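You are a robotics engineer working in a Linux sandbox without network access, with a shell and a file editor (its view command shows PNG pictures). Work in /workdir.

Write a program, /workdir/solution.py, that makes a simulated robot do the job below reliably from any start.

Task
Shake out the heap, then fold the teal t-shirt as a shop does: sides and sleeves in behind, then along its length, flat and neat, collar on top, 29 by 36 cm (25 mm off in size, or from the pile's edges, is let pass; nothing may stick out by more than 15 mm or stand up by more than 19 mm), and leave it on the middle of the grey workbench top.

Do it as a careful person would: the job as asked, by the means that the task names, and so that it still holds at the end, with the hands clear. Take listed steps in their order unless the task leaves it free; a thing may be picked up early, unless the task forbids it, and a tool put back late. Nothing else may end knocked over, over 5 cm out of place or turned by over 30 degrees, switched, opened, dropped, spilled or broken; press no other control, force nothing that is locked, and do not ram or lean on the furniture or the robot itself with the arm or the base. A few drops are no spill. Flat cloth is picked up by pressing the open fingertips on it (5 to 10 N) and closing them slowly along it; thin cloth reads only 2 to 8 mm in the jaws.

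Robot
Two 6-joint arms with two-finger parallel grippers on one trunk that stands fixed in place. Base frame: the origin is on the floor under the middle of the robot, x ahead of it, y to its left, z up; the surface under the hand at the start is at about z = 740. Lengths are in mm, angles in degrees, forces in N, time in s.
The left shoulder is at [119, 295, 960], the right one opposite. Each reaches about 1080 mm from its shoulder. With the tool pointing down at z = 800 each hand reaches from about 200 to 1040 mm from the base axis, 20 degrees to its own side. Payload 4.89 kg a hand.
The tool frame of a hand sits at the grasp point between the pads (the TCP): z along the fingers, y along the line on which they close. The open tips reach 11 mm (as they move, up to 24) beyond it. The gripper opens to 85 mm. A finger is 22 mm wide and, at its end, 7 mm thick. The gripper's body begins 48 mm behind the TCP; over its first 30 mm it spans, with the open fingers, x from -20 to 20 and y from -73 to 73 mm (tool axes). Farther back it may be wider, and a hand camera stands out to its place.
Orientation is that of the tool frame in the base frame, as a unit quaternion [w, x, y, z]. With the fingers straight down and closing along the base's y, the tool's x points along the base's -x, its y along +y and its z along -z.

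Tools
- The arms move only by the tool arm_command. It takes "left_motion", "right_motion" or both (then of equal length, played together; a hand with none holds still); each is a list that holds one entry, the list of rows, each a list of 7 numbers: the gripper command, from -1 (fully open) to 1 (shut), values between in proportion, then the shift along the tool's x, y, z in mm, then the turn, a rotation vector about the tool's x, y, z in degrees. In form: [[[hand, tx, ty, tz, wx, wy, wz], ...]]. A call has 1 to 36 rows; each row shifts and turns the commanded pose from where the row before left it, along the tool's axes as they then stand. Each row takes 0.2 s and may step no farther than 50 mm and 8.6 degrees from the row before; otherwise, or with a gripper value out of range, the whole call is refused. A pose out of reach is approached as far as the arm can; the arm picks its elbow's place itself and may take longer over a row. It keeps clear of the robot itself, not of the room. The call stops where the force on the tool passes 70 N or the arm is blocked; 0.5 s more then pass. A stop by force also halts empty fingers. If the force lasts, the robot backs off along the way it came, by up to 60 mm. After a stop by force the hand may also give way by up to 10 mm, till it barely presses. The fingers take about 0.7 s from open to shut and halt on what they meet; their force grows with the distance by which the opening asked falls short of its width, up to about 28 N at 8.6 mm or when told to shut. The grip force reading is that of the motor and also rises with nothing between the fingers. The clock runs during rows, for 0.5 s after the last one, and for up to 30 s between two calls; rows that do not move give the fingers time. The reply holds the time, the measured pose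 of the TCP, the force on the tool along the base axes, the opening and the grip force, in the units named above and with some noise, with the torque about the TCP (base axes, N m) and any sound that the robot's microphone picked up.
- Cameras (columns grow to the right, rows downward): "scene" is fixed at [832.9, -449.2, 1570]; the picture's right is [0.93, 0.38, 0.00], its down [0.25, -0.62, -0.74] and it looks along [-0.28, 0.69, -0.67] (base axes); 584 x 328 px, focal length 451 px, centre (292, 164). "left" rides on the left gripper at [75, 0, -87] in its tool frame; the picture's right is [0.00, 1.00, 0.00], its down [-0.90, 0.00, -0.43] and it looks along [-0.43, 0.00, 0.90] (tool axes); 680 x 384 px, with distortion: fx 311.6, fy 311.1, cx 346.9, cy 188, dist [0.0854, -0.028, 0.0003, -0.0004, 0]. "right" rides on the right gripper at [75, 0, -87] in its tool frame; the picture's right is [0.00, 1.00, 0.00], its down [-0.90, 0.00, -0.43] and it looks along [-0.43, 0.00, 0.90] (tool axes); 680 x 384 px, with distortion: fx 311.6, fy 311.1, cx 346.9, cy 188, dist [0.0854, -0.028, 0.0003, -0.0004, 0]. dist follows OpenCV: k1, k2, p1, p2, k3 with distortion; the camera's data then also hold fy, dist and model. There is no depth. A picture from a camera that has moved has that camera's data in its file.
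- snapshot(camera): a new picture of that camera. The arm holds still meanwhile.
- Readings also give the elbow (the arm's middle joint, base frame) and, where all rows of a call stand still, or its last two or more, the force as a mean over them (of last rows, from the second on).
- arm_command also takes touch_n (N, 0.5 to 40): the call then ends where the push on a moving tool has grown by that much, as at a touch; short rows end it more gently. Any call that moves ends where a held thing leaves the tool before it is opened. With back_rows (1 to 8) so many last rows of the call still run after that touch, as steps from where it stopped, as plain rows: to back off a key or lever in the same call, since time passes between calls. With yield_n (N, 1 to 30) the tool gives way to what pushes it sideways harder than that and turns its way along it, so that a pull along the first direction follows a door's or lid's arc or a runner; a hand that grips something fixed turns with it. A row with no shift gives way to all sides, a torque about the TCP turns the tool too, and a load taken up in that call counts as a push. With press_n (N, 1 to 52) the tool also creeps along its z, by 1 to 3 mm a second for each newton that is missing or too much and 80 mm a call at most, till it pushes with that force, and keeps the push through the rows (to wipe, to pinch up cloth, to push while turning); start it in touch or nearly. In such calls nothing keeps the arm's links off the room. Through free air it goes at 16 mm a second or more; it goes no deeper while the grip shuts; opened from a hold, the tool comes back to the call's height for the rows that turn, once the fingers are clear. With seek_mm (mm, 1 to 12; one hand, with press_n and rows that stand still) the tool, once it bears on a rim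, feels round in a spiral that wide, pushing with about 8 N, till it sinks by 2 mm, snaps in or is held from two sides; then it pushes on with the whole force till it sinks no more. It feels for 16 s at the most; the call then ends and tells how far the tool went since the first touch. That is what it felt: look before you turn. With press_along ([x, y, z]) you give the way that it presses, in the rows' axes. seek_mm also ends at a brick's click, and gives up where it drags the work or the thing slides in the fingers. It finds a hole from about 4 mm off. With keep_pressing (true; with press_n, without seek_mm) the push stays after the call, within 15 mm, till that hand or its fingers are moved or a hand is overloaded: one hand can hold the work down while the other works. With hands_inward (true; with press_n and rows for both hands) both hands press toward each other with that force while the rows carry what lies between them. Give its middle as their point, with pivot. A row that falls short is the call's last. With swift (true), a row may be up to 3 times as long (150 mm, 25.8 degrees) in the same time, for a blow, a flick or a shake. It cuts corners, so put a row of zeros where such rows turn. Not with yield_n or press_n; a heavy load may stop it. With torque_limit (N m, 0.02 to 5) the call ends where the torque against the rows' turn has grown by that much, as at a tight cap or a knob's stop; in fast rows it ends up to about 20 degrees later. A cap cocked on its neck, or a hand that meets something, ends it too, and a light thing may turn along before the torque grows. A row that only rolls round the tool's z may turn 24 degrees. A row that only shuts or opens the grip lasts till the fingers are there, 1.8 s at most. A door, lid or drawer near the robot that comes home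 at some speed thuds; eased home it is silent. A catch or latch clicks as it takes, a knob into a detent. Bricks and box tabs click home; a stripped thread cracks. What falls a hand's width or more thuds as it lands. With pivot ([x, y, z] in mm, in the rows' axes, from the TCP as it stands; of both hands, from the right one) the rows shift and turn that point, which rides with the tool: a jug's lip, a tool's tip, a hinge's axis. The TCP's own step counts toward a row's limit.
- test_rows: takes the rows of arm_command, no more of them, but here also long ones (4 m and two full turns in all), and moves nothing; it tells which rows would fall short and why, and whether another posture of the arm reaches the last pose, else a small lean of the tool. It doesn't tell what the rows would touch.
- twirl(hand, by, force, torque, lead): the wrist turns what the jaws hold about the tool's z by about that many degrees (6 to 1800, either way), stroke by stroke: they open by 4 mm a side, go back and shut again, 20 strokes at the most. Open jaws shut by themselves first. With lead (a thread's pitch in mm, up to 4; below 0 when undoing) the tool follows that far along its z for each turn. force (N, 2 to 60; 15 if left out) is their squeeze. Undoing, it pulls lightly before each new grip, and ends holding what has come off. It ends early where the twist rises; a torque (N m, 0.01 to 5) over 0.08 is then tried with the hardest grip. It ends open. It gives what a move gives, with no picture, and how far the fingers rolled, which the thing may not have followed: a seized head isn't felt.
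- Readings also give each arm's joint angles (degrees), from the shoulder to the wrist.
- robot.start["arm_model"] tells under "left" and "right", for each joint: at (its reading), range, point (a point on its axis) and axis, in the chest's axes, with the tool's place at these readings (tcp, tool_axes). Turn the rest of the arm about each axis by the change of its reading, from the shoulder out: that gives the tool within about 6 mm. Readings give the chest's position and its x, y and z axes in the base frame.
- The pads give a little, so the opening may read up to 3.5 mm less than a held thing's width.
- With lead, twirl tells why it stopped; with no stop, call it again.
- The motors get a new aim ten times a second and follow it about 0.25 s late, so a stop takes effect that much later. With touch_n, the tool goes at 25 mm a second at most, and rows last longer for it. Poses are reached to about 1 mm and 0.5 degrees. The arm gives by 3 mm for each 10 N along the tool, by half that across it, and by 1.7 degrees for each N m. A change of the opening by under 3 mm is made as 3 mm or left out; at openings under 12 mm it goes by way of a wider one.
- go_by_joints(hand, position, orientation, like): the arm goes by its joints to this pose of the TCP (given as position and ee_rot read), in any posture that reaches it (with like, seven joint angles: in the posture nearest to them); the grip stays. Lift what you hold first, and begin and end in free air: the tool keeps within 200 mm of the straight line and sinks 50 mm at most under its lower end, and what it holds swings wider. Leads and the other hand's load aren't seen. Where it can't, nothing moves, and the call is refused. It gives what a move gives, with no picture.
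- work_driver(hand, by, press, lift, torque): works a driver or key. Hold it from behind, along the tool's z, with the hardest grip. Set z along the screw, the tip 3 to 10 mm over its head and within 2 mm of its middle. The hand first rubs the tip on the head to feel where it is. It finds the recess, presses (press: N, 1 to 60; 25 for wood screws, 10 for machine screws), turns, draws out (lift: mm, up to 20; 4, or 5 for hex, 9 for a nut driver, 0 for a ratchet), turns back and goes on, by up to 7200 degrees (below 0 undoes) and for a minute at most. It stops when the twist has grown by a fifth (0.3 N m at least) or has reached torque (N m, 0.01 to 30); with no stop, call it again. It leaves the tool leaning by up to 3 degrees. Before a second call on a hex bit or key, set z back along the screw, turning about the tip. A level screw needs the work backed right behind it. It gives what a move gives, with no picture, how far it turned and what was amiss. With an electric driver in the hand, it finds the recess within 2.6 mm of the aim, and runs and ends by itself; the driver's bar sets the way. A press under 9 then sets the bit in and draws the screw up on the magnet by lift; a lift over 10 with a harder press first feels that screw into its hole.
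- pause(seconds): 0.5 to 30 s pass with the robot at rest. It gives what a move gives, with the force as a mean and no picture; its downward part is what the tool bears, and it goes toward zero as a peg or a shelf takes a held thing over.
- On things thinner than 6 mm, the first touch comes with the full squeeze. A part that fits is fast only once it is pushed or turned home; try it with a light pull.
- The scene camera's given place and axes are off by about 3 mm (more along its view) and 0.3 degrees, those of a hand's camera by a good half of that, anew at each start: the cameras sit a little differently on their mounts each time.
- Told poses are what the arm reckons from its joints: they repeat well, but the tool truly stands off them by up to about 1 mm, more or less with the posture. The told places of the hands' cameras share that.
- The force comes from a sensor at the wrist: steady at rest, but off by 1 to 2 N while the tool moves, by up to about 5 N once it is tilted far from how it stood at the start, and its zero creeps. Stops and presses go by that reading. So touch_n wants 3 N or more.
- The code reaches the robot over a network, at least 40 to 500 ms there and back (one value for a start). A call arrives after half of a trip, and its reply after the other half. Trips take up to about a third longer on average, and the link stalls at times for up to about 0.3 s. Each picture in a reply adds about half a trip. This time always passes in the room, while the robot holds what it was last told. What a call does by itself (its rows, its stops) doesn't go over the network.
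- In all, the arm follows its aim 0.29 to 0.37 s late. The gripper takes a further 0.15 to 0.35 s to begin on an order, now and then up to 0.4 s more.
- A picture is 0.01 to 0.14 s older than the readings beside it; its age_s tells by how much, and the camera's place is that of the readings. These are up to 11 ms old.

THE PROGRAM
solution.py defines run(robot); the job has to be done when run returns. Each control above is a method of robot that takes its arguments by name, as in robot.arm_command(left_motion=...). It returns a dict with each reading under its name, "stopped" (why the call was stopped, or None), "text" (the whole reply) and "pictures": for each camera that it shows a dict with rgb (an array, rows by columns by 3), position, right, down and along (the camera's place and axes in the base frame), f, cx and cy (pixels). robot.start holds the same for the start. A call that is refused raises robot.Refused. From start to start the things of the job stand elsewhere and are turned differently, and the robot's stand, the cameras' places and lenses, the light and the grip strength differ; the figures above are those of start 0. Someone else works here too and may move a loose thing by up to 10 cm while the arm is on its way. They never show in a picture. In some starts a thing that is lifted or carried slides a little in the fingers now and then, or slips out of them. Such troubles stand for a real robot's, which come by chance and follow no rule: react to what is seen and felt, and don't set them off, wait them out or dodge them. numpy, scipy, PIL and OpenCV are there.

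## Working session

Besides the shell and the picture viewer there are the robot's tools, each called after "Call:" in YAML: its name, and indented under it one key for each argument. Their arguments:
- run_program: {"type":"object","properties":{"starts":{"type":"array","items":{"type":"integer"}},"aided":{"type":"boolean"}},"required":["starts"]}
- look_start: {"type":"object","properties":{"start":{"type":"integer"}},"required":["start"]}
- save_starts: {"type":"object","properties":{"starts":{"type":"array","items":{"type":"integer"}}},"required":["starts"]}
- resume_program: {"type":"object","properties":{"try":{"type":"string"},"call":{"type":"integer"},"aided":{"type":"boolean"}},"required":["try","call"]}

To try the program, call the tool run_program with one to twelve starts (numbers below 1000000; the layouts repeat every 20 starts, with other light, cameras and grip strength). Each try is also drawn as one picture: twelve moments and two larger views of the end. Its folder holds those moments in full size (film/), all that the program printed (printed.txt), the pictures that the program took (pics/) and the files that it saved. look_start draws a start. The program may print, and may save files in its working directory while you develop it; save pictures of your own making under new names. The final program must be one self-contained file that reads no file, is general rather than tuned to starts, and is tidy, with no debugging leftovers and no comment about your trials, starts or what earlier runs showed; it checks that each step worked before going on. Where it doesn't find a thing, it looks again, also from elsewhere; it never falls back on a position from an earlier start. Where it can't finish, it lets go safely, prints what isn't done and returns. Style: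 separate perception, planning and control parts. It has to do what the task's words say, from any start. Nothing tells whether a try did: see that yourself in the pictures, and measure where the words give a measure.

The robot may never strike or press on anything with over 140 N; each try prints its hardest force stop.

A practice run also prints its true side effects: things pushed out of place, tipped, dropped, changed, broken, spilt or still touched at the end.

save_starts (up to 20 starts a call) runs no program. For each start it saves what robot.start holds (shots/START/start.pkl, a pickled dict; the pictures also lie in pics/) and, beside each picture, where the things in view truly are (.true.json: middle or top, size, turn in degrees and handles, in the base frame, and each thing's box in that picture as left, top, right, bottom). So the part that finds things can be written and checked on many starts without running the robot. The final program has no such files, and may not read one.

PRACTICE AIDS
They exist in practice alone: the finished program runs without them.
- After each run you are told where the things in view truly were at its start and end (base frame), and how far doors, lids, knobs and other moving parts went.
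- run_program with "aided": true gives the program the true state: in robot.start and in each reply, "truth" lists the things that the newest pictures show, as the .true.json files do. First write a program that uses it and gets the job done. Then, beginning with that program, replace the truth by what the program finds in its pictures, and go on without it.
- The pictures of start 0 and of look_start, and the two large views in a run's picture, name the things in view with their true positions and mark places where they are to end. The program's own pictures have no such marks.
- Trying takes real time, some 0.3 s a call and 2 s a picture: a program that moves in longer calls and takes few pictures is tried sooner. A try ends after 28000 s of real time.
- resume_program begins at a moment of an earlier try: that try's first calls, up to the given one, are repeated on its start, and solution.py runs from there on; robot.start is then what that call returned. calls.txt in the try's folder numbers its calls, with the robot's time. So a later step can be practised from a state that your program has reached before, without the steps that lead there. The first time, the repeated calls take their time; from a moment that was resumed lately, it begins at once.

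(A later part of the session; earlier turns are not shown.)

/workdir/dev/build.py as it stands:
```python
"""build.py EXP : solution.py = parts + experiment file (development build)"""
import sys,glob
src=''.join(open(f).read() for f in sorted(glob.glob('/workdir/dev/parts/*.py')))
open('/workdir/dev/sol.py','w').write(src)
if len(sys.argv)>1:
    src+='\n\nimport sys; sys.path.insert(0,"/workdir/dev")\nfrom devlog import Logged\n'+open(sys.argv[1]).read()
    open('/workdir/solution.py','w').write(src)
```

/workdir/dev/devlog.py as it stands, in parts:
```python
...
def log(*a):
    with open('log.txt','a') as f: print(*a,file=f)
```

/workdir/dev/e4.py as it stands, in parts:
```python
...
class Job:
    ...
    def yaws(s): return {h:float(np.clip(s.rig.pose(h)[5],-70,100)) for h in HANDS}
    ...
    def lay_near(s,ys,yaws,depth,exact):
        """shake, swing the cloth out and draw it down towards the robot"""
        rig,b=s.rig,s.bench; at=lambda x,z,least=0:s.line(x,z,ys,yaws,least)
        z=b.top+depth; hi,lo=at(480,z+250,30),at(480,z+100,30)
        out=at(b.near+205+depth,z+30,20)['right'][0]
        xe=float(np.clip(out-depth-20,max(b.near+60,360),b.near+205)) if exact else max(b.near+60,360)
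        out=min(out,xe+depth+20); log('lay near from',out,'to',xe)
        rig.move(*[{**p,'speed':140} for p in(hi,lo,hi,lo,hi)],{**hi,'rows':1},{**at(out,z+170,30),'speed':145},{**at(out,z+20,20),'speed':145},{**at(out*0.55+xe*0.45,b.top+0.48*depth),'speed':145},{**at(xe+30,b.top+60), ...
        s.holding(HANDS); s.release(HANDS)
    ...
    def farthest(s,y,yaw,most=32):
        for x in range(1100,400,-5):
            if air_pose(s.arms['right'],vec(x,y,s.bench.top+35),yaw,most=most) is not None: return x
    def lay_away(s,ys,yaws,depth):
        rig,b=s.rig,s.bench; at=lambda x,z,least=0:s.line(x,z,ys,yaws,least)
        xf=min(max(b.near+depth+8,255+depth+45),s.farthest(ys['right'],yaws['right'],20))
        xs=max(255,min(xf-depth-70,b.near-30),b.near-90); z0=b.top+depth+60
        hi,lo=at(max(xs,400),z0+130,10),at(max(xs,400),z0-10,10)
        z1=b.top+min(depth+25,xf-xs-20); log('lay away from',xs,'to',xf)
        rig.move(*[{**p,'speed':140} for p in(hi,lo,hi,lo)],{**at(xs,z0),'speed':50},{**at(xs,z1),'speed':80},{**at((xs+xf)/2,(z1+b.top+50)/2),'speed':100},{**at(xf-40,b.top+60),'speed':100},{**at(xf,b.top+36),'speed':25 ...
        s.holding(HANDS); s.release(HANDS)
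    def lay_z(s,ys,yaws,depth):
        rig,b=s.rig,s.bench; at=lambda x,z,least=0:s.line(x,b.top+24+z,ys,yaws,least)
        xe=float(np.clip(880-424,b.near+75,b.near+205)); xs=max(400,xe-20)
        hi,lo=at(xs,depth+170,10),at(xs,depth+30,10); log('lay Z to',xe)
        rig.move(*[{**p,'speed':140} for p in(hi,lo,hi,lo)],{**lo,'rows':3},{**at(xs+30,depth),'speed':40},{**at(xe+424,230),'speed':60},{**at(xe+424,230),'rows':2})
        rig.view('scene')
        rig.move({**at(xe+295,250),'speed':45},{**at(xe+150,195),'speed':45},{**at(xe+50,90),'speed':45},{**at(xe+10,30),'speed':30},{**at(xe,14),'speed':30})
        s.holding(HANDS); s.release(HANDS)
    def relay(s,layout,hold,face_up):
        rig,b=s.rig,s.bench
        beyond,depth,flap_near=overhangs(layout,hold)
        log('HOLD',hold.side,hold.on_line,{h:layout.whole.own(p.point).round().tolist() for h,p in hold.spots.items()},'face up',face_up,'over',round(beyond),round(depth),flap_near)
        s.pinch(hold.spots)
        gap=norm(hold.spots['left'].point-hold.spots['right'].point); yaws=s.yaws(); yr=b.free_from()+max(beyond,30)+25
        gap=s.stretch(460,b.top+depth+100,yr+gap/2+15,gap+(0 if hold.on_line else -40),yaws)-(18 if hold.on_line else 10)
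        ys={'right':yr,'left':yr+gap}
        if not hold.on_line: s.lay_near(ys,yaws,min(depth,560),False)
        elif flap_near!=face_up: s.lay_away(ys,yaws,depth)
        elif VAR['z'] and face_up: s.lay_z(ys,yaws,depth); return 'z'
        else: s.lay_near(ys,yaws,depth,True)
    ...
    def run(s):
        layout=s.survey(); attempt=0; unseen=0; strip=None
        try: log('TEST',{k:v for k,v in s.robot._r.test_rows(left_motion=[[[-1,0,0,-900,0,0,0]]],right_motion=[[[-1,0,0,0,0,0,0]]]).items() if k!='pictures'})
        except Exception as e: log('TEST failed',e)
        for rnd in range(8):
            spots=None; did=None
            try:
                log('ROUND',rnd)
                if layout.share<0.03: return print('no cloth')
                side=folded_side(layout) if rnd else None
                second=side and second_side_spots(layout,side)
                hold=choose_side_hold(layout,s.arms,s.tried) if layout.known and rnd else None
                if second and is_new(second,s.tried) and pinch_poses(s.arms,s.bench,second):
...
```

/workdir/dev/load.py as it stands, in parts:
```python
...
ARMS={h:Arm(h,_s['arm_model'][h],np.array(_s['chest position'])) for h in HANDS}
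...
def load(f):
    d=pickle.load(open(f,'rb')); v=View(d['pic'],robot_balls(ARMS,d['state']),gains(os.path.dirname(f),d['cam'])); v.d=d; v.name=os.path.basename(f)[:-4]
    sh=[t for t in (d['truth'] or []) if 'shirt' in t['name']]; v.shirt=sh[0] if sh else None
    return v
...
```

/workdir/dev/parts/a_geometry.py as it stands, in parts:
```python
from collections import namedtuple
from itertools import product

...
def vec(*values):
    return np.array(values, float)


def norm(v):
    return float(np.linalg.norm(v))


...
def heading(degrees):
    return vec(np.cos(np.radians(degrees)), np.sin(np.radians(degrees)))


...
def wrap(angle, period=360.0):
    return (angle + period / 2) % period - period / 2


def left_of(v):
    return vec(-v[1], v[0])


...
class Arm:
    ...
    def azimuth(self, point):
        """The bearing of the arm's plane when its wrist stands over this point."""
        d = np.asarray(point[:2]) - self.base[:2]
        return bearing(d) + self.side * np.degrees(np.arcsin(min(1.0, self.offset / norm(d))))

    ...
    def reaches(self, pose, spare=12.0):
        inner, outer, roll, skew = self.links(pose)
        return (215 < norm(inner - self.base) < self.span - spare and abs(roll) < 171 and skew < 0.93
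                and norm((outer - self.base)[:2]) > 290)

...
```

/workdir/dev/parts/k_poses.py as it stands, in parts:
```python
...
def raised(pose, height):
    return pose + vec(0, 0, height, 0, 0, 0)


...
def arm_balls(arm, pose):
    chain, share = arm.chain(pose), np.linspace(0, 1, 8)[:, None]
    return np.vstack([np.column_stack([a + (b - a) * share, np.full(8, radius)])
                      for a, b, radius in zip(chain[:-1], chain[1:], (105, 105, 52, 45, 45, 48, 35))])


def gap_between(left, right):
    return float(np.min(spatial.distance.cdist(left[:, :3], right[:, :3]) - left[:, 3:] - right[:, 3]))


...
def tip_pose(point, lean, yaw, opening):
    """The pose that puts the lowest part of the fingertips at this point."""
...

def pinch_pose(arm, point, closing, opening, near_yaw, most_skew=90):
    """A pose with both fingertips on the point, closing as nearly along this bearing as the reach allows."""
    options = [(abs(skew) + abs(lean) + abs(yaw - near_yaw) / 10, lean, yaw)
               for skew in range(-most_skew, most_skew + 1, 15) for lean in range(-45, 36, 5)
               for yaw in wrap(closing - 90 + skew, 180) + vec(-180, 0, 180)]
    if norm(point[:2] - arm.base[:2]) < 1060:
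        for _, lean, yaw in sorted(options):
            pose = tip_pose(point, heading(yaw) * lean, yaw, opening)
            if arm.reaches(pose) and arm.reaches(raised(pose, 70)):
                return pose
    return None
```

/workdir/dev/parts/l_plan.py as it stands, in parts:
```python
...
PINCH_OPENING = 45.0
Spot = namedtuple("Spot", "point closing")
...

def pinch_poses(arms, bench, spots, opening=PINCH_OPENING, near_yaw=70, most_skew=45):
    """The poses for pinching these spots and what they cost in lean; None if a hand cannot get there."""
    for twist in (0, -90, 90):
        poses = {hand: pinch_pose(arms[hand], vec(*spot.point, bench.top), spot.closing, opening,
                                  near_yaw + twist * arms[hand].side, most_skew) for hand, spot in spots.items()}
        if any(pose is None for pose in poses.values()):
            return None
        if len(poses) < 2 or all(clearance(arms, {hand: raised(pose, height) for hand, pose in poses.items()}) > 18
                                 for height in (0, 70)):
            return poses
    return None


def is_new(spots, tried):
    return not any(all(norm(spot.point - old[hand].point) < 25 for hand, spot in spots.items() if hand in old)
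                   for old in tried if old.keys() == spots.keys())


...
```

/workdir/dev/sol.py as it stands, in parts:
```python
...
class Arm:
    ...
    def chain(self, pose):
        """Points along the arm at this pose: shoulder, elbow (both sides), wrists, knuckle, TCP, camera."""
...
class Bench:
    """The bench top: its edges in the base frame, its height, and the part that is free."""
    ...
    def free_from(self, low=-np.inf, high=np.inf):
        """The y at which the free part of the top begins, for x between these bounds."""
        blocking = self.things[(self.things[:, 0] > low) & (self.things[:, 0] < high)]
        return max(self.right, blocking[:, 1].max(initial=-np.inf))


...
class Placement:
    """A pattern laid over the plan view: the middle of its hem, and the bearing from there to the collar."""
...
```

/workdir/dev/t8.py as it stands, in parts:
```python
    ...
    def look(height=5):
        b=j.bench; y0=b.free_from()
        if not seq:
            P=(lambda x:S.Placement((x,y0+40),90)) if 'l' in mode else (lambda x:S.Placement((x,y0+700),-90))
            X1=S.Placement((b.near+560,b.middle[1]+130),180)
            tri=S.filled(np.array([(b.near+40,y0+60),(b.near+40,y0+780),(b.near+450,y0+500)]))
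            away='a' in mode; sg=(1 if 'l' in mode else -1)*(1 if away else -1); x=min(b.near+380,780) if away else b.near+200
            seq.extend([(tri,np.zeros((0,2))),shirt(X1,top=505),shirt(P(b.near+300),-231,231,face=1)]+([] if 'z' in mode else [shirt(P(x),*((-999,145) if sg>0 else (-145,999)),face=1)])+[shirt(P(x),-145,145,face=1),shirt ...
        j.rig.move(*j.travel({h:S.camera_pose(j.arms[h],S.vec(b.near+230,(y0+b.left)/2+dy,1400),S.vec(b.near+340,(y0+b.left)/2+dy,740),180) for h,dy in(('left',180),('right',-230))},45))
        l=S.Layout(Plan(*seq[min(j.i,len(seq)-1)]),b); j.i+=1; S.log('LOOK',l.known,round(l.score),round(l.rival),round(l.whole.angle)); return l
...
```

```bash
cd /workdir/runs; cut -c1-700 010_start0/log.txt | head -12; tail -5 010_start0/calls.txt
```

```text
32 0.47 {'stopped': None, 'text': 'every row is in reach', 'every row is in reach': '', 'truth': [{'name': 'teal t-shirt', 'centre': [592.0, 276.0, 786.0], 'corners': [[637.0, 159.0, 750.0], [679.0, 362.0, 808.0], [497.0, 377.0, 755.0], [511.0, 181.0, 745.0]], 'top_z': 881.0, 'own_corners': [[494.0, 319.0, 742.0], [525.0, 300.0, 741.0], [495.0, 237.0, 770.0], [496.0, 250.0, 744.0]], 'lies_open': 0.12, 'neck': [650.0, 255.0, 819.0]}, {'name': 'washing basket', 'centre': [801.0, -118.0, 775.0], 'size': [300.0, 232.0, 70.0], 'yaw': -173.0, 'tilt': 0, 'foot_top_z': [740.0, 810.0]}]}
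-21 0.48 {'stopped': None, 'text': 'left hand would fall short: row 1 (row 1: the arm would meet the other arm; short by 75.0 mm and 7.0 degrees; another posture of the arm reaches the last pose)\nright hand would fall short: row 1 (row 1: the arm would meet the other arm; short by 73.0 mm and 12.0 degrees; another posture of the arm reaches the last pose)', 'left hand would fall short': 'row 1 (row 1: the arm would meet the other arm; short by 75.0 mm and 7.0 degrees; another posture of the arm reaches the last pose)', 'right hand would fall short': 'row 1 (row 1: the arm would meet the other arm; short by 73.0 mm and 12.0 degrees; another posture of the arm reaches the last pose)', 'truth'
-50 0.56 {'stopped': None, 'text': 'left hand would fall short: row 1 (row 1: the arm would meet the other arm; short by 46.0 mm and 7.0 degrees; another posture of the arm reaches the last pose)\nright hand would fall short: row 1 (row 1: the arm would meet the other arm; short by 21.0 mm and 2.0 degrees; another posture of the arm reaches the last pose)', 'left hand would fall short': 'row 1 (row 1: the arm would meet the other arm; short by 46.0 mm and 7.0 degrees; another posture of the arm reaches the last pose)', 'right hand would fall short': 'row 1 (row 1: the arm would meet the other arm; short by 21.0 mm and 2.0 degrees; another posture of the arm reaches the last pose)', 'truth': 
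35 0.35 {'stopped': None, 'text': 'every row is in reach', 'every row is in reach': '', 'truth': [{'name': 'teal t-shirt', 'centre': [592.0, 276.0, 786.0], 'corners': [[637.0, 159.0, 750.0], [679.0, 362.0, 808.0], [497.0, 377.0, 755.0], [511.0, 181.0, 745.0]], 'top_z': 881.0, 'own_corners': [[494.0, 319.0, 742.0], [525.0, 300.0, 741.0], [495.0, 237.0, 770.0], [496.0, 250.0, 744.0]], 'lies_open': 0.12, 'neck': [650.0, 255.0, 819.0]}, {'name': 'washing basket', 'centre': [801.0, -118.0, 775.0], 'size': [300.0, 232.0, 70.0], 'yaw': -173.0, 'tilt': 0, 'foot_top_z': [740.0, 810.0]}]}
34 0.44 {'stopped': None, 'text': 'every row is in reach', 'every row is in reach': '', 'truth': [{'name': 'teal t-shirt', 'centre': [592.0, 276.0, 786.0], 'corners': [[637.0, 159.0, 750.0], [679.0, 362.0, 808.0], [497.0, 377.0, 755.0], [511.0, 181.0, 745.0]], 'top_z': 881.0, 'own_corners': [[494.0, 319.0, 742.0], [525.0, 300.0, 741.0], [495.0, 237.0, 770.0], [496.0, 250.0, 744.0]], 'lies_open': 0.12, 'neck': [650.0, 255.0, 819.0]}, {'name': 'washing basket', 'centre': [801.0, -118.0, 775.0], 'size': [300.0, 232.0, 70.0], 'yaw': -173.0, 'tilt': 0, 'foot_top_z': [740.0, 810.0]}]}
-28 0.55 {'stopped': None, 'text': 'right hand would fall short: row 1 (row 1: the arm would meet the other arm; short by 4.0 mm and 0.0 degrees; no clear posture reaches the last pose from here; it does with the tool turned by [-5.0, 13.0, 5.0] degrees about the base axes)', 'right hand would fall short': 'row 1 (row 1: the arm would meet the other arm; short by 4.0 mm and 0.0 degrees; no clear posture reaches the last pose from here; it does with the tool turned by [-5.0, 13.0, 5.0] degrees about the base axes)', 'truth': [{'name': 'teal t-shirt', 'centre': [592.0, 276.0, 786.0], 'corners': [[637.0, 159.0, 750.0], [679.0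, 362.0, 808.0], [497.0, 377.0, 755.0], [511.0, 181.0, 745.0]], 'top_z
28 0.38 {'stopped': None, 'text': 'every row is in reach', 'every row is in reach': '', 'truth': [{'name': 'teal t-shirt', 'centre': [592.0, 276.0, 786.0], 'corners': [[637.0, 159.0, 750.0], [679.0, 362.0, 808.0], [497.0, 377.0, 755.0], [511.0, 181.0, 745.0]], 'top_z': 881.0, 'own_corners': [[494.0, 319.0, 742.0], [525.0, 300.0, 741.0], [495.0, 237.0, 770.0], [496.0, 250.0, 744.0]], 'lies_open': 0.12, 'neck': [650.0, 255.0, 819.0]}, {'name': 'washing basket', 'centre': [801.0, -118.0, 775.0], 'size': [300.0, 232.0, 70.0], 'yaw': -173.0, 'tilt': 0, 'foot_top_z': [740.0, 810.0]}]}
-44 0.56 {'stopped': None, 'text': 'left hand would fall short: row 1 (row 1: the arm would meet the other arm; short by 47.0 mm and 7.0 degrees; another posture of the arm reaches the last pose)\nright hand would fall short: row 1 (row 1: the arm would meet the other arm; short by 96.0 mm and 8.0 degrees; no clear posture reaches the last pose from here; it does with the tool turned by [18.0, 22.0, 10.0] degrees about the base axes)', 'left hand would fall short': 'row 1 (row 1: the arm would meet the other arm; short by 47.0 mm and 7.0 degrees; another posture of the arm reaches the last pose)', 'right hand would fall short': 'row 1 (row 1: the arm would meet the other arm; short by 96.0 m
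-47 0.55 {'stopped': None, 'text': 'left hand would fall short: row 1 (row 1: the arm would meet the other arm; short by 42.0 mm and 5.0 degrees; another posture of the arm reaches the last pose)\nright hand would fall short: row 1 (row 1: the arm would meet the other arm; short by 60.0 mm and 6.0 degrees; another posture of the arm reaches the last pose)', 'left hand would fall short': 'row 1 (row 1: the arm would meet the other arm; short by 42.0 mm and 5.0 degrees; another posture of the arm reaches the last pose)', 'right hand would fall short': 'row 1 (row 1: the arm would meet the other arm; short by 60.0 mm and 6.0 degrees; another posture of the arm reaches the last pose)', 'truth': 
-40 0.83 {'stopped': None, 'text': 'every row is in reach', 'every row is in reach': '', 'truth': [{'name': 'teal t-shirt', 'centre': [592.0, 276.0, 786.0], 'corners': [[637.0, 159.0, 750.0], [679.0, 362.0, 808.0], [497.0, 377.0, 755.0], [511.0, 181.0, 745.0]], 'top_z': 881.0, 'own_corners': [[494.0, 319.0, 742.0], [525.0, 300.0, 741.0], [495.0, 237.0, 770.0], [496.0, 250.0, 744.0]], 'lies_open': 0.12, 'neck': [650.0, 255.0, 819.0]}, {'name': 'washing basket', 'centre': [801.0, -118.0, 775.0], 'size': [300.0, 232.0, 70.0], 'yaw': -173.0, 'tilt': 0, 'foot_top_z': [740.0, 810.0]}]}
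-12 0.33 {'stopped': None, 'text': 'every row is in reach', 'every row is in reach': '', 'truth': [{'name': 'teal t-shirt', 'centre': [592.0, 276.0, 786.0], 'corners': [[637.0, 159.0, 750.0], [679.0, 362.0, 808.0], [497.0, 377.0, 755.0], [511.0, 181.0, 745.0]], 'top_z': 881.0, 'own_corners': [[494.0, 319.0, 742.0], [525.0, 300.0, 741.0], [495.0, 237.0, 770.0], [496.0, 250.0, 744.0]], 'lies_open': 0.12, 'neck': [650.0, 255.0, 819.0]}, {'name': 'washing basket', 'centre': [801.0, -118.0, 775.0], 'size': [300.0, 232.0, 70.0], 'yaw': -173.0, 'tilt': 0, 'foot_top_z': [740.0, 810.0]}]}
13 0.3 {'stopped': None, 'text': 'every row is in reach', 'every row is in reach': '', 'truth': [{'name': 'teal t-shirt', 'centre': [592.0, 276.0, 786.0], 'corners': [[637.0, 159.0, 750.0], [679.0, 362.0, 808.0], [497.0, 377.0, 755.0], [511.0, 181.0, 745.0]], 'top_z': 881.0, 'own_corners': [[494.0, 319.0, 742.0], [525.0, 300.0, 741.0], [495.0, 237.0, 770.0], [496.0, 250.0, 744.0]], 'lies_open': 0.12, 'neck': [650.0, 255.0, 819.0]}, {'name': 'washing basket', 'centre': [801.0, -118.0, 775.0], 'size': [300.0, 232.0, 70.0], 'yaw': -173.0, 'tilt': 0, 'foot_top_z': [740.0, 810.0]}]}
147 53.1 s test_rows
148 53.4 s test_rows
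149 53.7 s test_rows
150 54.0 s test_rows
151 54.3 s test_rows
```

```bash
cd /workdir/dev; cat > t11.py <<'EOF'
from load import *
from scipy.optimize import minimize
R=[r for f in glob.glob('/workdir/runs/010_*/tests.pkl') for r in pickle.load(open(f,'rb'))]
ok=np.array([t.startswith('every') for _,_,t in R]); meet=np.array(['other arm' in t for _,_,t in R]); c=np.array([r[1] for r in R])
print(len(R),ok.sum(),meet.sum(),[t for (_,_,t),a,b in zip(R,ok,meet) if not a and not b][:5])
for lo in range(-50,50,10): m=(c>=lo)&(c<lo+10); print(lo,m.sum(),ok[m].mean().round(2))
share=np.linspace(0,1,12)[:,None]
def segs(h,p):
    ch=ARMS[h].chain(p); return [a+(b-a)*share for a,b in zip(ch[:-1],ch[1:])]+[ch[0]+(ch[1]-ch[0])*0+np.zeros((12,1))]
D=np.array([[[spatial.distance.cdist(a,b).min() for b in segs('right',P['right'])] for a in segs('left',P['left'])] for P,_,_ in R])
use=ok|meet
def gaps(r): return (D-r[:,None]-r[None,:]).reshape(len(D),-1)
def loss(r):
    g=gaps(r); s=-np.log(np.exp(-np.clip(g,-100,300)/3).sum(1))*3
    return np.logaddexp(0,-np.where(ok,1,-1)*s/4)[use].sum()+1e-3*((r-r0)**2).sum()
r0=np.array([105,105,52,45,45,48,35,60.]); r=minimize(loss,r0,method='Powell').x; print(r.round(),loss(r),loss(r0))
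g=gaps(r).min(1); k=gaps(r).argmin(1)
for lo in range(-30,40,5): m=(g>=lo)&(g<lo+5); print(lo,m.sum(),ok[m].mean().round(2) if m.any() else '')
from collections import Counter
print(Counter(divmod(int(i),8) for i in k[meet]))
for i in np.flatnonzero(meet&(g>8)): print(round(g[i]),divmod(int(k[i]),8),{h:p.round().tolist() for h,p in R[i][0].items()},R[i][2][:110])
EOF
python t11.py
```

```text
450 303 147 []
-50 29 0.21
-40 28 0.25
-30 41 0.15
-20 39 0.41
-10 43 0.53
0 49 0.59
10 48 0.9
20 57 1.0
30 67 1.0
40 49 1.0
[53. 90. 38. 55. 45. 42. 30. 93.] 153.70263449212501 348.2513331551534
-30 15 0.13
-25 13 0.08
-20 18 0.06
-15 19 0.16
-10 17 0.18
-5 20 0.2
0 15 0.4
5 17 0.76
10 24 0.79
15 13 0.92
20 22 1.0
25 20 1.0
30 35 1.0
35 30 1.0
Counter({(3, 5): 48, (3, 4): 34, (3, 3): 21, (7, 3): 13, (1, 3): 11, (2, 4): 9, (1, 4): 6, (0, 3): 3, (1, 6): 1, (2, 3): 1})
13 (3, 3) {'left': [627.0, 329.0, 850.0, 6.0, 7.0, 38.0], 'right': [381.0, 329.0, 850.0, 11.0, -11.0, 4.0]} left hand would fall short: row 1 (row 1: the arm would meet the other arm; short by 5.0 mm and 1.0 degrees; a
15 (3, 3) {'left': [577.0, 470.0, 850.0, -13.0, 24.0, -12.0], 'right': [331.0, 470.0, 850.0, -11.0, 11.0, -26.0]} left hand would fall short: row 1 (row 1: the arm would meet the other arm; short by 3.0 mm and 1.0 degrees; a
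11 (3, 3) {'left': [633.0, 269.0, 1000.0, 28.0, 18.0, -12.0], 'right': [387.0, 269.0, 1000.0, 23.0, -2.0, 30.0]} left hand would fall short: row 1 (row 1: the arm would meet the other arm; short by 62.0 mm and 7.0 degrees; 
14 (3, 5) {'left': [717.0, 451.0, 850.0, 29.0, -5.0, -31.0], 'right': [471.0, 451.0, 850.0, 24.0, 18.0, 10.0]} left hand would fall short: row 1 (row 1: the arm would meet the other arm; short by 6.0 mm and 2.0 degrees; a
12 (0, 3) {'left': [704.0, 352.0, 1000.0, -6.0, -32.0, -20.0], 'right': [458.0, 352.0, 1000.0, 19.0, -0.0, -12.0]} right hand would fall short: row 1 (row 1: the arm would meet the other arm; short by 19.0 mm and 2.0 degrees;
11 (1, 4) {'left': [790.0, 423.0, 762.0, -32.0, -10.0, 16.0], 'right': [544.0, 423.0, 762.0, 21.0, 9.0, -39.0]} left hand would fall short: row 1 (row 1: the arm would meet the other arm; short by 12.0 mm and 2.0 degrees; 
```

```bash
cd /workdir/dev; python - <<'EOF'
p='/workdir/dev/parts/k_poses.py'; s=open(p).read()
i=s.index('def pinch_pose(arm')
s=s[:i]+'''def pinch_choices(arm, point, closing, opening, near_yaw, most_skew):
    """Yields (cost, pose) with both fingertips on the point: upright and closing along this bearing come first."""
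    options = [(abs(skew) + abs(lean) + abs(yaw - near_yaw) / 10, lean, yaw)
               for skew in range(-most_skew, most_skew + 1, 15) for lean in (-45, -36, -28, -20, -10, 0, 10, 20, 28, 35)
               for yaw in wrap(closing - 90 + skew, 180) + vec(-180, 0, 180) if abs(yaw - arm.azimuth(point)) < 190]
    for cost, lean, yaw in sorted(options) if norm(point[:2] - arm.base[:2]) < 1060 else []:
        pose = tip_pose(point, heading(yaw) * lean, yaw, opening)
        if arm.reaches(pose) and arm.reaches(raised(pose, 70)):
            yield cost, pose
'''
open(p,'w').write(s)
p='/workdir/dev/parts/l_plan.py'; s=open(p).read()
i=s.index('def pinch_poses(arms'); j=s.index('def is_new(')
s=s[:i]+'''def pinch_poses(arms, bench, spots, opening=PINCH_OPENING, near_yaw=70, most_skew=45):
    """The best poses for pinching these spots at once; None if the hands cannot get there."""
    for count in (1, 45):
        choices = []
        for hand, spot in spots.items():
            found = pinch_choices(arms[hand], vec(*spot.point, bench.top), spot.closing, opening, near_yaw, most_skew)
            choices.append([(cost, pose, [arm_balls(arms[hand], raised(pose, height)) for height in (0, 70)])
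                            for cost, pose in islice(found, count)])
            if not choices[-1]:
                return None
        for pair in sorted(product(*choices), key=lambda pair: sum(choice[0] for choice in pair)):
            if len(pair) < 2 or all(gap_between(*balls) > 18 for balls in zip(pair[0][2], pair[1][2])):
                return {hand: choice[1] for hand, choice in zip(spots, pair)}
    return None


'''+s[j:]
open(p,'w').write(s)
EOF
sed -i 's/^from itertools import product$/from itertools import islice, product/' parts/a_geometry.py; python build.py
cat > t9.py <<'EOF'
from load import *
b=Bench(245,1045,-344,870,740)
for ang in (90,75,105):
  print('angle',ang); t=time.time()
  for x in range(500,851,50):
    row=[]
    for y in range(340,501,30):
        a=left_of(heading(ang))*123
        P=pinch_poses(ARMS,b,{'left':Spot(vec(x,y)-a,ang),'right':Spot(vec(x,y)+a,ang)},48,0,45)
        row.append('      ----      ' if P is None else ' %3d/%2d %3d/%2d |'%(wrap(P['left'][5]+90-ang,180),norm(P['left'][3:5]),wrap(P['right'][5]+90-ang,180),norm(P['right'][3:5])))
    print(x,*row)
  print((time.time()-t)/48)
EOF
python t9.py
```

```text
angle 90
500    0/ 0   0/ 0 |    0/ 0   0/ 0 |    0/ 0   0/ 0 |    0/10 -30/10 |    0/10 -45/20 |    0/ 0 -45/45 |
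550    0/ 0   0/ 0 |    0/ 0   0/ 0 |    0/ 0   0/ 0 |    0/ 0  15/10 |    0/10  45/20 |   15/10  45/20 |
600    0/ 0   0/ 0 |    0/ 0   0/ 0 |    0/ 0   0/10 |    0/ 0  15/20 |    0/ 0  30/20 |    0/10  30/28 |
650    0/ 0   0/ 0 |    0/ 0   0/10 |    0/ 0   0/20 |    0/ 0  15/28 |    0/ 0  15/35 |    0/ 0  45/35 |
700    0/ 0   0/10 |    0/ 0   0/20 |    0/ 0   0/35 |    0/ 0  15/35 |    0/ 0  30/35 |       ----      
750    0/ 0   0/20 |    0/ 0   0/28 |    0/ 0  15/35 |    0/ 0  30/35 |       ----             ----      
800    0/10   0/28 |    0/ 0  30/28 |    0/10  30/35 |       ----             ----             ----      
850    0/10  15/35 |    0/10  30/35 |       ----             ----             ----             ----      
0.01891900102297465
angle 75
500    0/10   0/ 0 |    0/10   0/ 0 |    0/20 -15/10 |    0/10 -30/20 |    0/10 -45/28 |    0/10 -45/36 |
550    0/ 0   0/10 |    0/ 0   0/10 |    0/ 0  30/10 |   15/10  30/20 |    0/ 0 -45/45 |       ----      
600    0/ 0   0/10 |    0/ 0   0/20 |    0/ 0  30/20 |    0/ 0  30/28 |    0/ 0  45/35 |       ----      
650    0/ 0   0/20 |    0/ 0  15/20 |    0/ 0  30/28 |    0/ 0  30/35 |    0/ 0  45/45 |       ----      
700    0/ 0  15/20 |    0/ 0  15/35 |    0/ 0  30/35 |    0/ 0  45/35 |       ----             ----      
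750    0/ 0  15/35 |    0/ 0  30/35 |    0/ 0  45/35 |       ----             ----             ----      
800    0/ 0  45/28 |    0/ 0  45/35 |       ----             ----             ----             ----      
850    0/10  45/36 |       ----             ----             ----             ----             ----      
0.021249085664749146
angle 105
500    0/ 0   0/ 0 |    0/ 0   0/ 0 |    0/ 0   0/ 0 |    0/ 0   0/ 0 |    0/ 0 -45/10 |       ----      
550    0/ 0   0/ 0 |    0/ 0   0/ 0 |    0/ 0   0/ 0 |    0/ 0   0/ 0 |    0/10   0/10 |    0/ 0  45/20 |
600    0/ 0   0/ 0 |    0/ 0   0/ 0 |    0/ 0   0/ 0 |    0/ 0   0/10 |    0/10   0/20 |    0/ 0  15/20 |
650    0/ 0   0/ 0 |    0/ 0   0/ 0 |    0/ 0   0/10 |    0/ 0   0/20 |    0/ 0   0/28 |    0/ 0   0/35 |
700    0/ 0   0/ 0 |    0/ 0   0/10 |    0/ 0   0/20 |    0/ 0   0/20 |    0/ 0   0/35 |    0/ 0  15/35 |
750    0/ 0   0/10 |    0/ 0   0/20 |    0/ 0   0/20 |    0/ 0   0/35 |    0/ 0  15/35 |    0/ 0  45/36 |
800    0/ 0   0/20 |    0/ 0   0/28 |    0/ 0  15/28 |    0/ 0  15/35 |    0/ 0  45/44 |       ----      
850    0/10   0/28 |    0/10   0/35 |    0/10  15/35 |    0/10  45/44 |       ----             ----      
0.013058359424273172
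```

```bash
cd /workdir/dev; python - <<'EOF'
p='e4.py'; s=open(p).read()
s=s.replace("xe=float(np.clip(out-depth-20,max(b.near+60,360),b.near+205)) if exact else max(b.near+60,360)","xe=max(b.near+60,440 if exact else 360)")
s=s.replace("xf=min(max(b.near+depth+8,255+depth+45),s.farthest(ys['right'],yaws['right'],20))","xf=min(815+0.3*max(0,b.near-300),s.farthest(ys['right'],yaws['right'],20))")
s=s.replace("yr=b.free_from()+max(beyond,30)+25","yr=b.free_from()+max(beyond,25)-(12 if hold.on_line else -15)")
s=s.replace("xe=float(np.clip(880-424,b.near+75,b.near+205))","xe=max(b.near+75,460)")
i=s.index("        try: log('TEST'"); j=s.index("        for rnd in range(8)")
s=s[:i]+s[j:]
open(p,'w').write(s)
p='t8.py'; s=open(p).read()
s=s.replace("x=min(b.near+380,780) if away else b.near+200","x=685+0.3*max(0,b.near-300) if away else max(b.near+60,440)+130")
s=s.replace("S.Placement((x,y0+40),90)","S.Placement((x,y0-5),90)").replace("S.Placement((x,y0+700),-90)","S.Placement((x,y0+670),-90)")
open(p,'w').write(s)
EOF
python build.py e4.py; time python t8.py 0:r 14:la 4:lz | grep -v "^pinch\|^ROUND\|^LOOK"
```

```text
== start 0:r
bench [ 247. 1045. -344.  870.] 52.5
hang length 900 z -99703.16318866753
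taut 849.9999999999994
lay near from 920 to 360
TIPS
taut 545.1475906606076
lay near from 917.1551980599763 to 360
HOLD -1 False {'left': [-148.0, 20.0], 'right': [-332.0, 491.0]} face up False over 81 660 False
taut 506.4422648381761
lay near from 909.7587881160977 to 360
HOLD -1 True {'left': [-148.0, 19.0], 'right': [-148.0, 624.0]} face up True over 54 515 False
taut 645.1784560666983
lay away from 255 to 815.0
TUCK 1 {'left': [-150.0, 20.0], 'right': [-149.0, 622.0]}
    {'left': [713.0, 703.0, 794.0, 0.0, 0.0, 90.0], 'right': [713.0, 101.0, 794.0, 0.0, 0.0, 90.0]} 301
    {'left': [681.0, 707.0, 854.0, 0.0, 0.0, 90.0], 'right': [681.0, 97.0, 854.0, 0.0, 0.0, 90.0]} 316
    {'left': [591.0, 713.0, 954.0, 0.0, 0.0, 90.0], 'right': [591.0, 91.0, 954.0, 0.0, 0.0, 90.0]} 300
    {'left': [506.0, 713.0, 1004.0, 0.0, 0.0, 90.0], 'right': [506.0, 91.0, 1004.0, 0.0, 0.0, 90.0]} 257
    {'left': [521.0, 713.0, 979.0, 0.0, 0.0, 90.0], 'right': [521.0, 91.0, 979.0, 0.0, 0.0, 90.0]} 265
    {'left': [611.0, 713.0, 874.0, 0.0, 0.0, 90.0], 'right': [611.0, 91.0, 874.0, 0.0, 0.0, 90.0]} 311
    {'left': [686.0, 711.0, 804.0, 0.0, 0.0, 90.0], 'right': [686.0, 93.0, 804.0, 0.0, 0.0, 90.0]} 313
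    {'left': [702.0, 709.0, 778.0, 0.0, 0.0, 90.0], 'right': [702.0, 95.0, 778.0, 0.0, 0.0, 90.0]} 305
STRIP width 290 length 680 out 2 angle -90 [571. 384.] sides [2. 0.] print 4500.0
LENGTH {'z': False, 'inset': 123, 'fs': 45} {-1: [-123.0, -3.0], 1: [123.0, -3.0]}
    {'left': [696.0, 392.0, 799.0, 0.0, 0.0, 0.0], 'right': [446.0, 391.0, 799.0, 0.0, 0.0, 0.0]} 37
    {'left': [699.0, 363.0, 864.0, 0.0, 0.0, 0.0], 'right': [443.0, 363.0, 864.0, 0.0, 0.0, 0.0]} 37
    {'left': [703.0, 221.0, 1014.0, 0.0, 0.0, 0.0], 'right': [447.0, 221.0, 1014.0, 0.0, 0.0, 0.0]} 64
    {'left': [721.0, 80.0, 1116.0, 0.0, 0.0, 0.0], 'right': [465.0, 79.0, 1116.0, 0.0, 0.0, 0.0]} 70
    {'left': [735.0, 80.0, 1116.0, 0.0, 0.0, 0.0], 'right': [479.0, 79.0, 1116.0, 0.0, 0.0, 0.0]} 70
    {'left': [735.0, 140.0, 1074.0, 0.0, 0.0, 0.0], 'right': [479.0, 139.0, 1074.0, 0.0, 0.0, 0.0]} 67
    {'left': [735.0, 280.0, 934.0, 0.0, 0.0, 0.0], 'right': [479.0, 279.0, 934.0, 0.0, 0.0, 0.0]} 51
    {'left': [733.0, 405.0, 824.0, 0.0, 0.0, 0.0], 'right': [478.0, 401.0, 825.0, 7.0, 7.0, 0.0]} 53
    {'left': [731.0, 445.0, 794.0, 0.0, 0.0, 0.0], 'right': [477.0, 439.0, 795.0, 14.0, 14.0, 0.0]} 52
    {'left': [731.0, 465.0, 788.0, 0.0, 0.0, 0.0], 'right': [477.0, 459.0, 789.0, 14.0, 14.0, 0.0]} 51
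PILE width 290 length 346 out 2 angle -90 [606. 218.] sides [0. 0.] print 4500.0

== start 14:la
bench [ 397. 1199. -293.  920.] 92.5
hang length 900 z -4950569592.366849
taut 850.0000000000003
lay near from 970.667889735631 to 457.0591323277771
TIPS
taut 545.1475906606079
lay near from 912.0305357144877 to 457.0591323277771
HOLD -1 False {'left': [-148.0, 20.0], 'right': [-333.0, 492.0]} face up False over 80 660 False
taut 506.6015466311007
lay near from 913.8145550402858 to 457.0591323277771
HOLD -1 True {'left': [-148.0, 624.0], 'right': [-147.0, 19.0]} face up True over 20 514 True
taut 644.1964805650967
lay near from 961.4978796664691 to 457.0591323277771
TUCK 1 {'left': [-149.0, 622.0], 'right': [-150.0, 20.0]}
    {'left': [572.0, 709.0, 794.0, 0.0, 0.0, 90.0], 'right': [572.0, 107.0, 794.0, 0.0, 0.0, 90.0]} 281
    {'left': [604.0, 713.0, 854.0, 0.0, 0.0, 90.0], 'right': [604.0, 103.0, 854.0, 0.0, 0.0, 90.0]} 300
    {'left': [694.0, 719.0, 954.0, 0.0, 0.0, 90.0], 'right': [694.0, 97.0, 954.0, 0.0, 0.0, 90.0]} 321
    {'left': [779.0, 719.0, 1004.0, 0.0, 0.0, 90.0], 'right': [774.0, 97.0, 1004.0, 10.0, 0.0, 90.0]} 310
    {'left': [764.0, 719.0, 979.0, 0.0, 0.0, 90.0], 'right': [759.0, 97.0, 979.0, 10.0, 0.0, 90.0]} 316
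    {'left': [674.0, 719.0, 874.0, 0.0, 0.0, 90.0], 'right': [674.0, 97.0, 874.0, 0.0, 0.0, 90.0]} 322
    {'left': [599.0, 717.0, 804.0, 0.0, 0.0, 90.0], 'right': [599.0, 99.0, 804.0, 0.0, 0.0, 90.0]} 301
    {'left': [583.0, 715.0, 778.0, 0.0, 0.0, 90.0], 'right': [583.0, 101.0, 778.0, 0.0, 0.0, 90.0]} 292
STRIP width 290 length 679 out 2 angle 90 [714. 426.] sides [0. 0.] print 4500.0
LENGTH {'z': False, 'inset': 123, 'fs': 45} {-1: [-123.0, -2.0], 1: [123.0, -2.0]}
    {'left': [839.0, 419.0, 799.0, 0.0, 0.0, 0.0], 'right': [583.0, 413.0, 801.0, 14.0, 14.0, 15.0]} 77
    {'left': [842.0, 429.0, 864.0, 0.0, 0.0, 0.0], 'right': [586.0, 417.0, 862.0, 0.0, 30.0, 15.0]} 103
    {'left': [828.0, 487.0, 1014.0, 0.0, 0.0, 0.0], 'right': [572.0, 467.0, 1006.0, 0.0, 55.0, 15.0]} 121
    {'left': [760.0, 546.0, 1116.0, 0.0, 0.0, 0.0], 'right': [504.0, 523.0, 1103.0, 0.0, 70.0, 15.0]} 92
    {'left': [705.0, 546.0, 1116.0, 0.0, 0.0, 0.0], 'right': [449.0, 526.0, 1108.0, 0.0, 55.0, 15.0]} 70
    {'left': [705.0, 486.0, 1074.0, 0.0, 0.0, 0.0], 'right': [449.0, 469.0, 1070.0, 0.0, 42.0, 15.0]} 73
    {'left': [705.0, 346.0, 934.0, 0.0, 0.0, 0.0], 'right': [449.0, 341.0, 934.0, 0.0, 10.0, 15.0]} 66
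    {'left': [703.0, 221.0, 824.0, 0.0, 0.0, 0.0], 'right': [451.0, 220.0, 824.0, 0.0, 0.0, 15.0]} 60
    {'left': [702.0, 181.0, 794.0, 0.0, 0.0, 0.0], 'right': [453.0, 180.0, 794.0, 0.0, 0.0, 15.0]} 58
    {'left': [701.0, 161.0, 788.0, 0.0, 0.0, 0.0], 'right': [453.0, 160.0, 788.0, 0.0, 0.0, 15.0]} 58
PILE width 290 length 346 out 2 angle 90 [756. 592.] sides [0. 0.] print 4500.0

== start 4:lz
bench [ 444. 1238. -345.  872.] 22.5
hang length 900 z -2972744861.2156167
taut 850.0000000000005
lay near from 996.360356981398 to 503.6054743099118
TIPS
taut 545.1475906606078
lay near from 946.717137135638 to 503.6054743099118
HOLD -1 False {'left': [-148.0, 20.0], 'right': [-332.0, 489.0]} face up False over 83 660 False
taut 504.2097762329215
lay near from 948.3679338925359 to 503.6054743099118
HOLD -1 True {'left': [-149.0, 625.0], 'right': [-150.0, 19.0]} face up True over 19 516 True
taut 645.7852007358427
lay Z to 518.6054743099119
STRIP width 290 length 679 out 2 angle 90 [634. 356.] sides [0. 0.] print 4500.0
LENGTH {'z': True, 'inset': 123, 'fs': 45} {-1: [-123.0, -2.0], 1: [123.0, -2.0]}
    {'left': [758.0, 349.0, 799.0, 0.0, 0.0, -0.0], 'right': [509.0, 349.0, 799.0, 0.0, 0.0, 0.0]} 44
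    {'left': [762.0, 359.0, 864.0, 0.0, 0.0, -0.0], 'right': [503.0, 356.0, 865.0, 7.0, 7.0, 0.0]} 56
    {'left': [772.0, 418.0, 1016.0, 10.0, 0.0, -0.0], 'right': [511.0, 409.0, 1015.0, 21.0, 21.0, 0.0]} 33
    {'left': [834.0, 476.0, 1118.0, 30.0, 0.0, -0.0], 'right': [576.0, 462.0, 1112.0, 39.0, 39.0, 0.0]} 50
    {'left': [890.0, 476.0, 1118.0, 30.0, 0.0, -0.0], 'right': [630.0, 460.0, 1108.0, 49.0, 49.0, 0.0]} 58
    {'left': [893.0, 416.0, 1076.0, 20.0, 0.0, -0.0], 'right': [634.0, 405.0, 1073.0, 30.0, 30.0, 0.0]} 44
    {'left': [897.0, 276.0, 936.0, 10.0, 0.0, -0.0], 'right': [643.0, 273.0, 935.0, 7.0, 7.0, 0.0]} 51
    {'left': [900.0, 151.0, 824.0, 0.0, 0.0, -0.0], 'right': [648.0, 151.0, 824.0, 0.0, 0.0, 0.0]} 60
    {'left': [898.0, 111.0, 794.0, 0.0, 0.0, -0.0], 'right': [649.0, 111.0, 794.0, 0.0, 0.0, 0.0]} 59
    {'left': [898.0, 91.0, 788.0, 0.0, 0.0, -0.0], 'right': [649.0, 91.0, 788.0, 0.0, 0.0, 0.0]} 59
PILE width 290 length 346 out 2 angle 90 [804. 522.] sides [0. 0.] print 4500.0

real	0m15.530s
user	0m17.513s
sys	0m0.343s
```

```bash
cd /workdir/dev; cp ../solution.py sol_011.py
```

```text
(no output)
```

Call:
run_program:
  starts: [20,13,14,16,7,18]
  aided: true

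```text
start 20: the program ran to its end; ended at 211 s after 75 calls; force stops 0; side effects: none; picture: runs/011_start20/film.png
truly, at the start (base frame, mm): teal t-shirt middle [592.0, 276.0, 786.0], its own corners (two of the hem, then the upper outer ends) [[494.0, 319.0, 742.0], [525.0, 300.0, 741.0], [495.0, 237.0, 770.0], [496.0, 250.0, 744.0]], the middle of its top edge [650.0, 255.0, 819.0], 12% lying open; washing basket middle [801.0, -118.0, 775.0], turned -173.0 degrees
truly, at the end (base frame, mm): middle of the grey workbench top top [605.0, 260.0, 740.0], turned -90.0 degrees; teal t-shirt middle [583.0, 316.0, 752.0], its own corners (two of the hem, then the upper outer ends) [[746.0, 156.0, 748.0], [489.0, 221.0, 741.0], [468.0, 238.0, 745.0], [626.0, 247.0, 745.0]], the middle of its top edge [586.0, 138.0, 742.0], 34% lying open; washing basket middle [801.0, -118.0, 775.0], turned -173.0 degrees

start 13: the program ran to its end; ended at 164 s after 65 calls; force stops 0; side effects: none; picture: runs/011_start13/film.png
truly, at the start (base frame, mm): teal t-shirt middle [792.0, 176.0, 786.0], its own corners (two of the hem, then the upper outer ends) [[693.0, 218.0, 742.0], [725.0, 200.0, 741.0], [695.0, 137.0, 770.0], [696.0, 150.0, 744.0]], the middle of its top edge [850.0, 155.0, 819.0], 12% lying open; washing basket middle [757.0, -261.0, 775.0], turned 180.0 degrees
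truly, at the end (base frame, mm): middle of the grey workbench top top [805.0, 160.0, 740.0], turned -90.0 degrees; teal t-shirt middle [780.0, 160.0, 757.0], its own corners (two of the hem, then the upper outer ends) [[953.0, 67.0, 744.0], [703.0, 136.0, 750.0], [646.0, 134.0, 744.0], [833.0, 15.0, 752.0]], the middle of its top edge [706.0, 30.0, 742.0], 38% lying open; washing basket middle [757.0, -261.0, 775.0], turned 180.0 degrees

start 14: the program ran to its end; ended at 198 s after 87 calls; force stops 0; side effects: none; picture: runs/011_start14/film.png
truly, at the start (base frame, mm): teal t-shirt middle [741.0, 326.0, 786.0], its own corners (two of the hem, then the upper outer ends) [[643.0, 369.0, 742.0], [675.0, 350.0, 741.0], [645.0, 287.0, 770.0], [646.0, 300.0, 744.0]], the middle of its top edge [800.0, 305.0, 819.0], 12% lying open; washing basket middle [722.0, -97.0, 775.0], turned 160.0 degrees
truly, at the end (base frame, mm): middle of the grey workbench top top [755.0, 310.0, 740.0], turned -90.0 degrees; teal t-shirt middle [545.0, 361.0, 750.0], its own corners (two of the hem, then the upper outer ends) [[731.0, 225.0, 748.0], [409.0, 212.0, 747.0], [466.0, 244.0, 746.0], [631.0, 286.0, 745.0]], the middle of its top edge [528.0, 185.0, 742.0], 35% lying open; washing basket middle [722.0, -97.0, 775.0], turned 160.0 degrees

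start 16: the program ran to its end; ended at 197 s after 87 calls; force stops 0; side effects: none; picture: runs/011_start16/film.png
truly, at the start (base frame, mm): teal t-shirt middle [692.0, 276.0, 786.0], its own corners (two of the hem, then the upper outer ends) [[594.0, 318.0, 742.0], [625.0, 300.0, 741.0], [595.0, 237.0, 770.0], [596.0, 250.0, 744.0]], the middle of its top edge [750.0, 255.0, 819.0], 12% lying open; washing basket middle [707.0, -123.0, 775.0], turned 161.0 degrees
truly, at the end (base frame, mm): middle of the grey workbench top top [705.0, 260.0, 740.0], turned -90.0 degrees; teal t-shirt middle [585.0, 335.0, 751.0], its own corners (two of the hem, then the upper outer ends) [[732.0, 173.0, 758.0], [489.0, 191.0, 749.0], [543.0, 229.0, 746.0], [597.0, 259.0, 746.0]], the middle of its top edge [591.0, 157.0, 742.0], 33% lying open; washing basket middle [707.0, -123.0, 775.0], turned 161.0 degrees

start 7: the program crashed; ended at 4 s after 4 calls; force stops 0; side effects: none; picture: runs/011_start7/film.png
truly, at the start (base frame, mm): teal t-shirt middle [689.0, 185.0, 781.0], its own corners (two of the hem, then the upper outer ends) [[594.0, 172.0, 749.0], [697.0, 207.0, 741.0], [603.0, 78.0, 748.0], [614.0, 249.0, 741.0]], the middle of its top edge [795.0, 150.0, 744.0], 12% lying open; washing basket middle [781.0, -268.0, 775.0], turned -165.0 degrees
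truly, at the end (base frame, mm): teal t-shirt middle [689.0, 185.0, 781.0], its own corners (two of the hem, then the upper outer ends) [[594.0, 172.0, 749.0], [697.0, 207.0, 741.0], [603.0, 78.0, 748.0], [614.0, 249.0, 741.0]], the middle of its top edge [795.0, 150.0, 744.0], 12% lying open
Traceback (most recent call last):
  File "solution.py", line 1183, in run
    Job(Logged(robot)).run()
    ~~~~~~~~~~~~~~~~~~~~~~^^
  File "solution.py", line 1166, in run
    else: attempt+=1; s.shake_out(choose_tip(layout,s.arms,attempt-1))
                      ~~~~~~~~~~~^^^^^^^^^^^^^^^^^^^^^^^^^^^^^^^^^^^^^
  File "solution.py", line 1030, in shake_out
    s.pinch(spots,other=air_poses(s.arms,{'right':vec(450,min(b.free_from()-250,spots['left'].point[1]-450),1150)},{'right':120}),above=6,skew=90)
    ~~~~~~~^^^^^^^^^^^^^^^^^^^^^^^^^^^^^^^^^^^^^^^^^^^^^^^^^^^^^^^^^^^^^^^^^^^^^^^^^^^^^^^^^^^^^^^^^^^^^^^^^^^^^^^^^^^^^^^^^^^^^^^^^^^^^^^^^^^^^^^
  File "solution.py", line 991, in pinch
    legs=s.travel({**{h:raised(p,70) for h,p in poses.items()},**other})
  File "solution.py", line 957, in travel
    return [{**{h:p if opening is None or h not in goal else [*p,opening] for h,p in stop.items()},'speed':140} for stop in route(s.arms,start,{**start,**goal})]
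                                                                                                                            ~~~~~^^^^^^^^^^^^^^^^^^^^^^^^^^^^^^^
  File "solution.py", line 656, in route
    back = {**start, **air_poses(arms, {"right": start["right"][:3] + vec(-30, -260, 70)}, {"right": start["right"][5]})}
                       ~~~~~~~~~^^^^^^^^^^^^^^^^^^^^^^^^^^^^^^^^^^^^^^^^^^^^^^^^^^^^^^^^^^^^^^^^^^^^^^^^^^^^^^^^^^^^^^^^
  File "solution.py", line 631, in air_poses
    raise OutOfReach("no pose within reach")
<run_path>.OutOfReach: no pose within reach

start 18: the program ran to its end; ended at 290 s after 124 calls; force stops 0; side effects: none; picture: runs/011_start18/film.png
truly, at the start (base frame, mm): teal t-shirt middle [649.0, 213.0, 786.0], its own corners (two of the hem, then the upper outer ends) [[747.0, 171.0, 742.0], [715.0, 189.0, 741.0], [745.0, 253.0, 770.0], [744.0, 239.0, 744.0]], the middle of its top edge [591.0, 235.0, 819.0], 12% lying open; washing basket middle [636.0, -240.0, 775.0], turned -172.0 degrees
truly, at the end (base frame, mm): middle of the grey workbench top top [655.0, 210.0, 740.0], turned -90.0 degrees; teal t-shirt middle [695.0, 251.0, 760.0], its own corners (two of the hem, then the upper outer ends) [[622.0, 171.0, 751.0], [851.0, 406.0, 742.0], [424.0, 293.0, 775.0], [724.0, 137.0, 742.0]], the middle of its top edge [601.0, 283.0, 741.0], 25% lying open
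not ready
```

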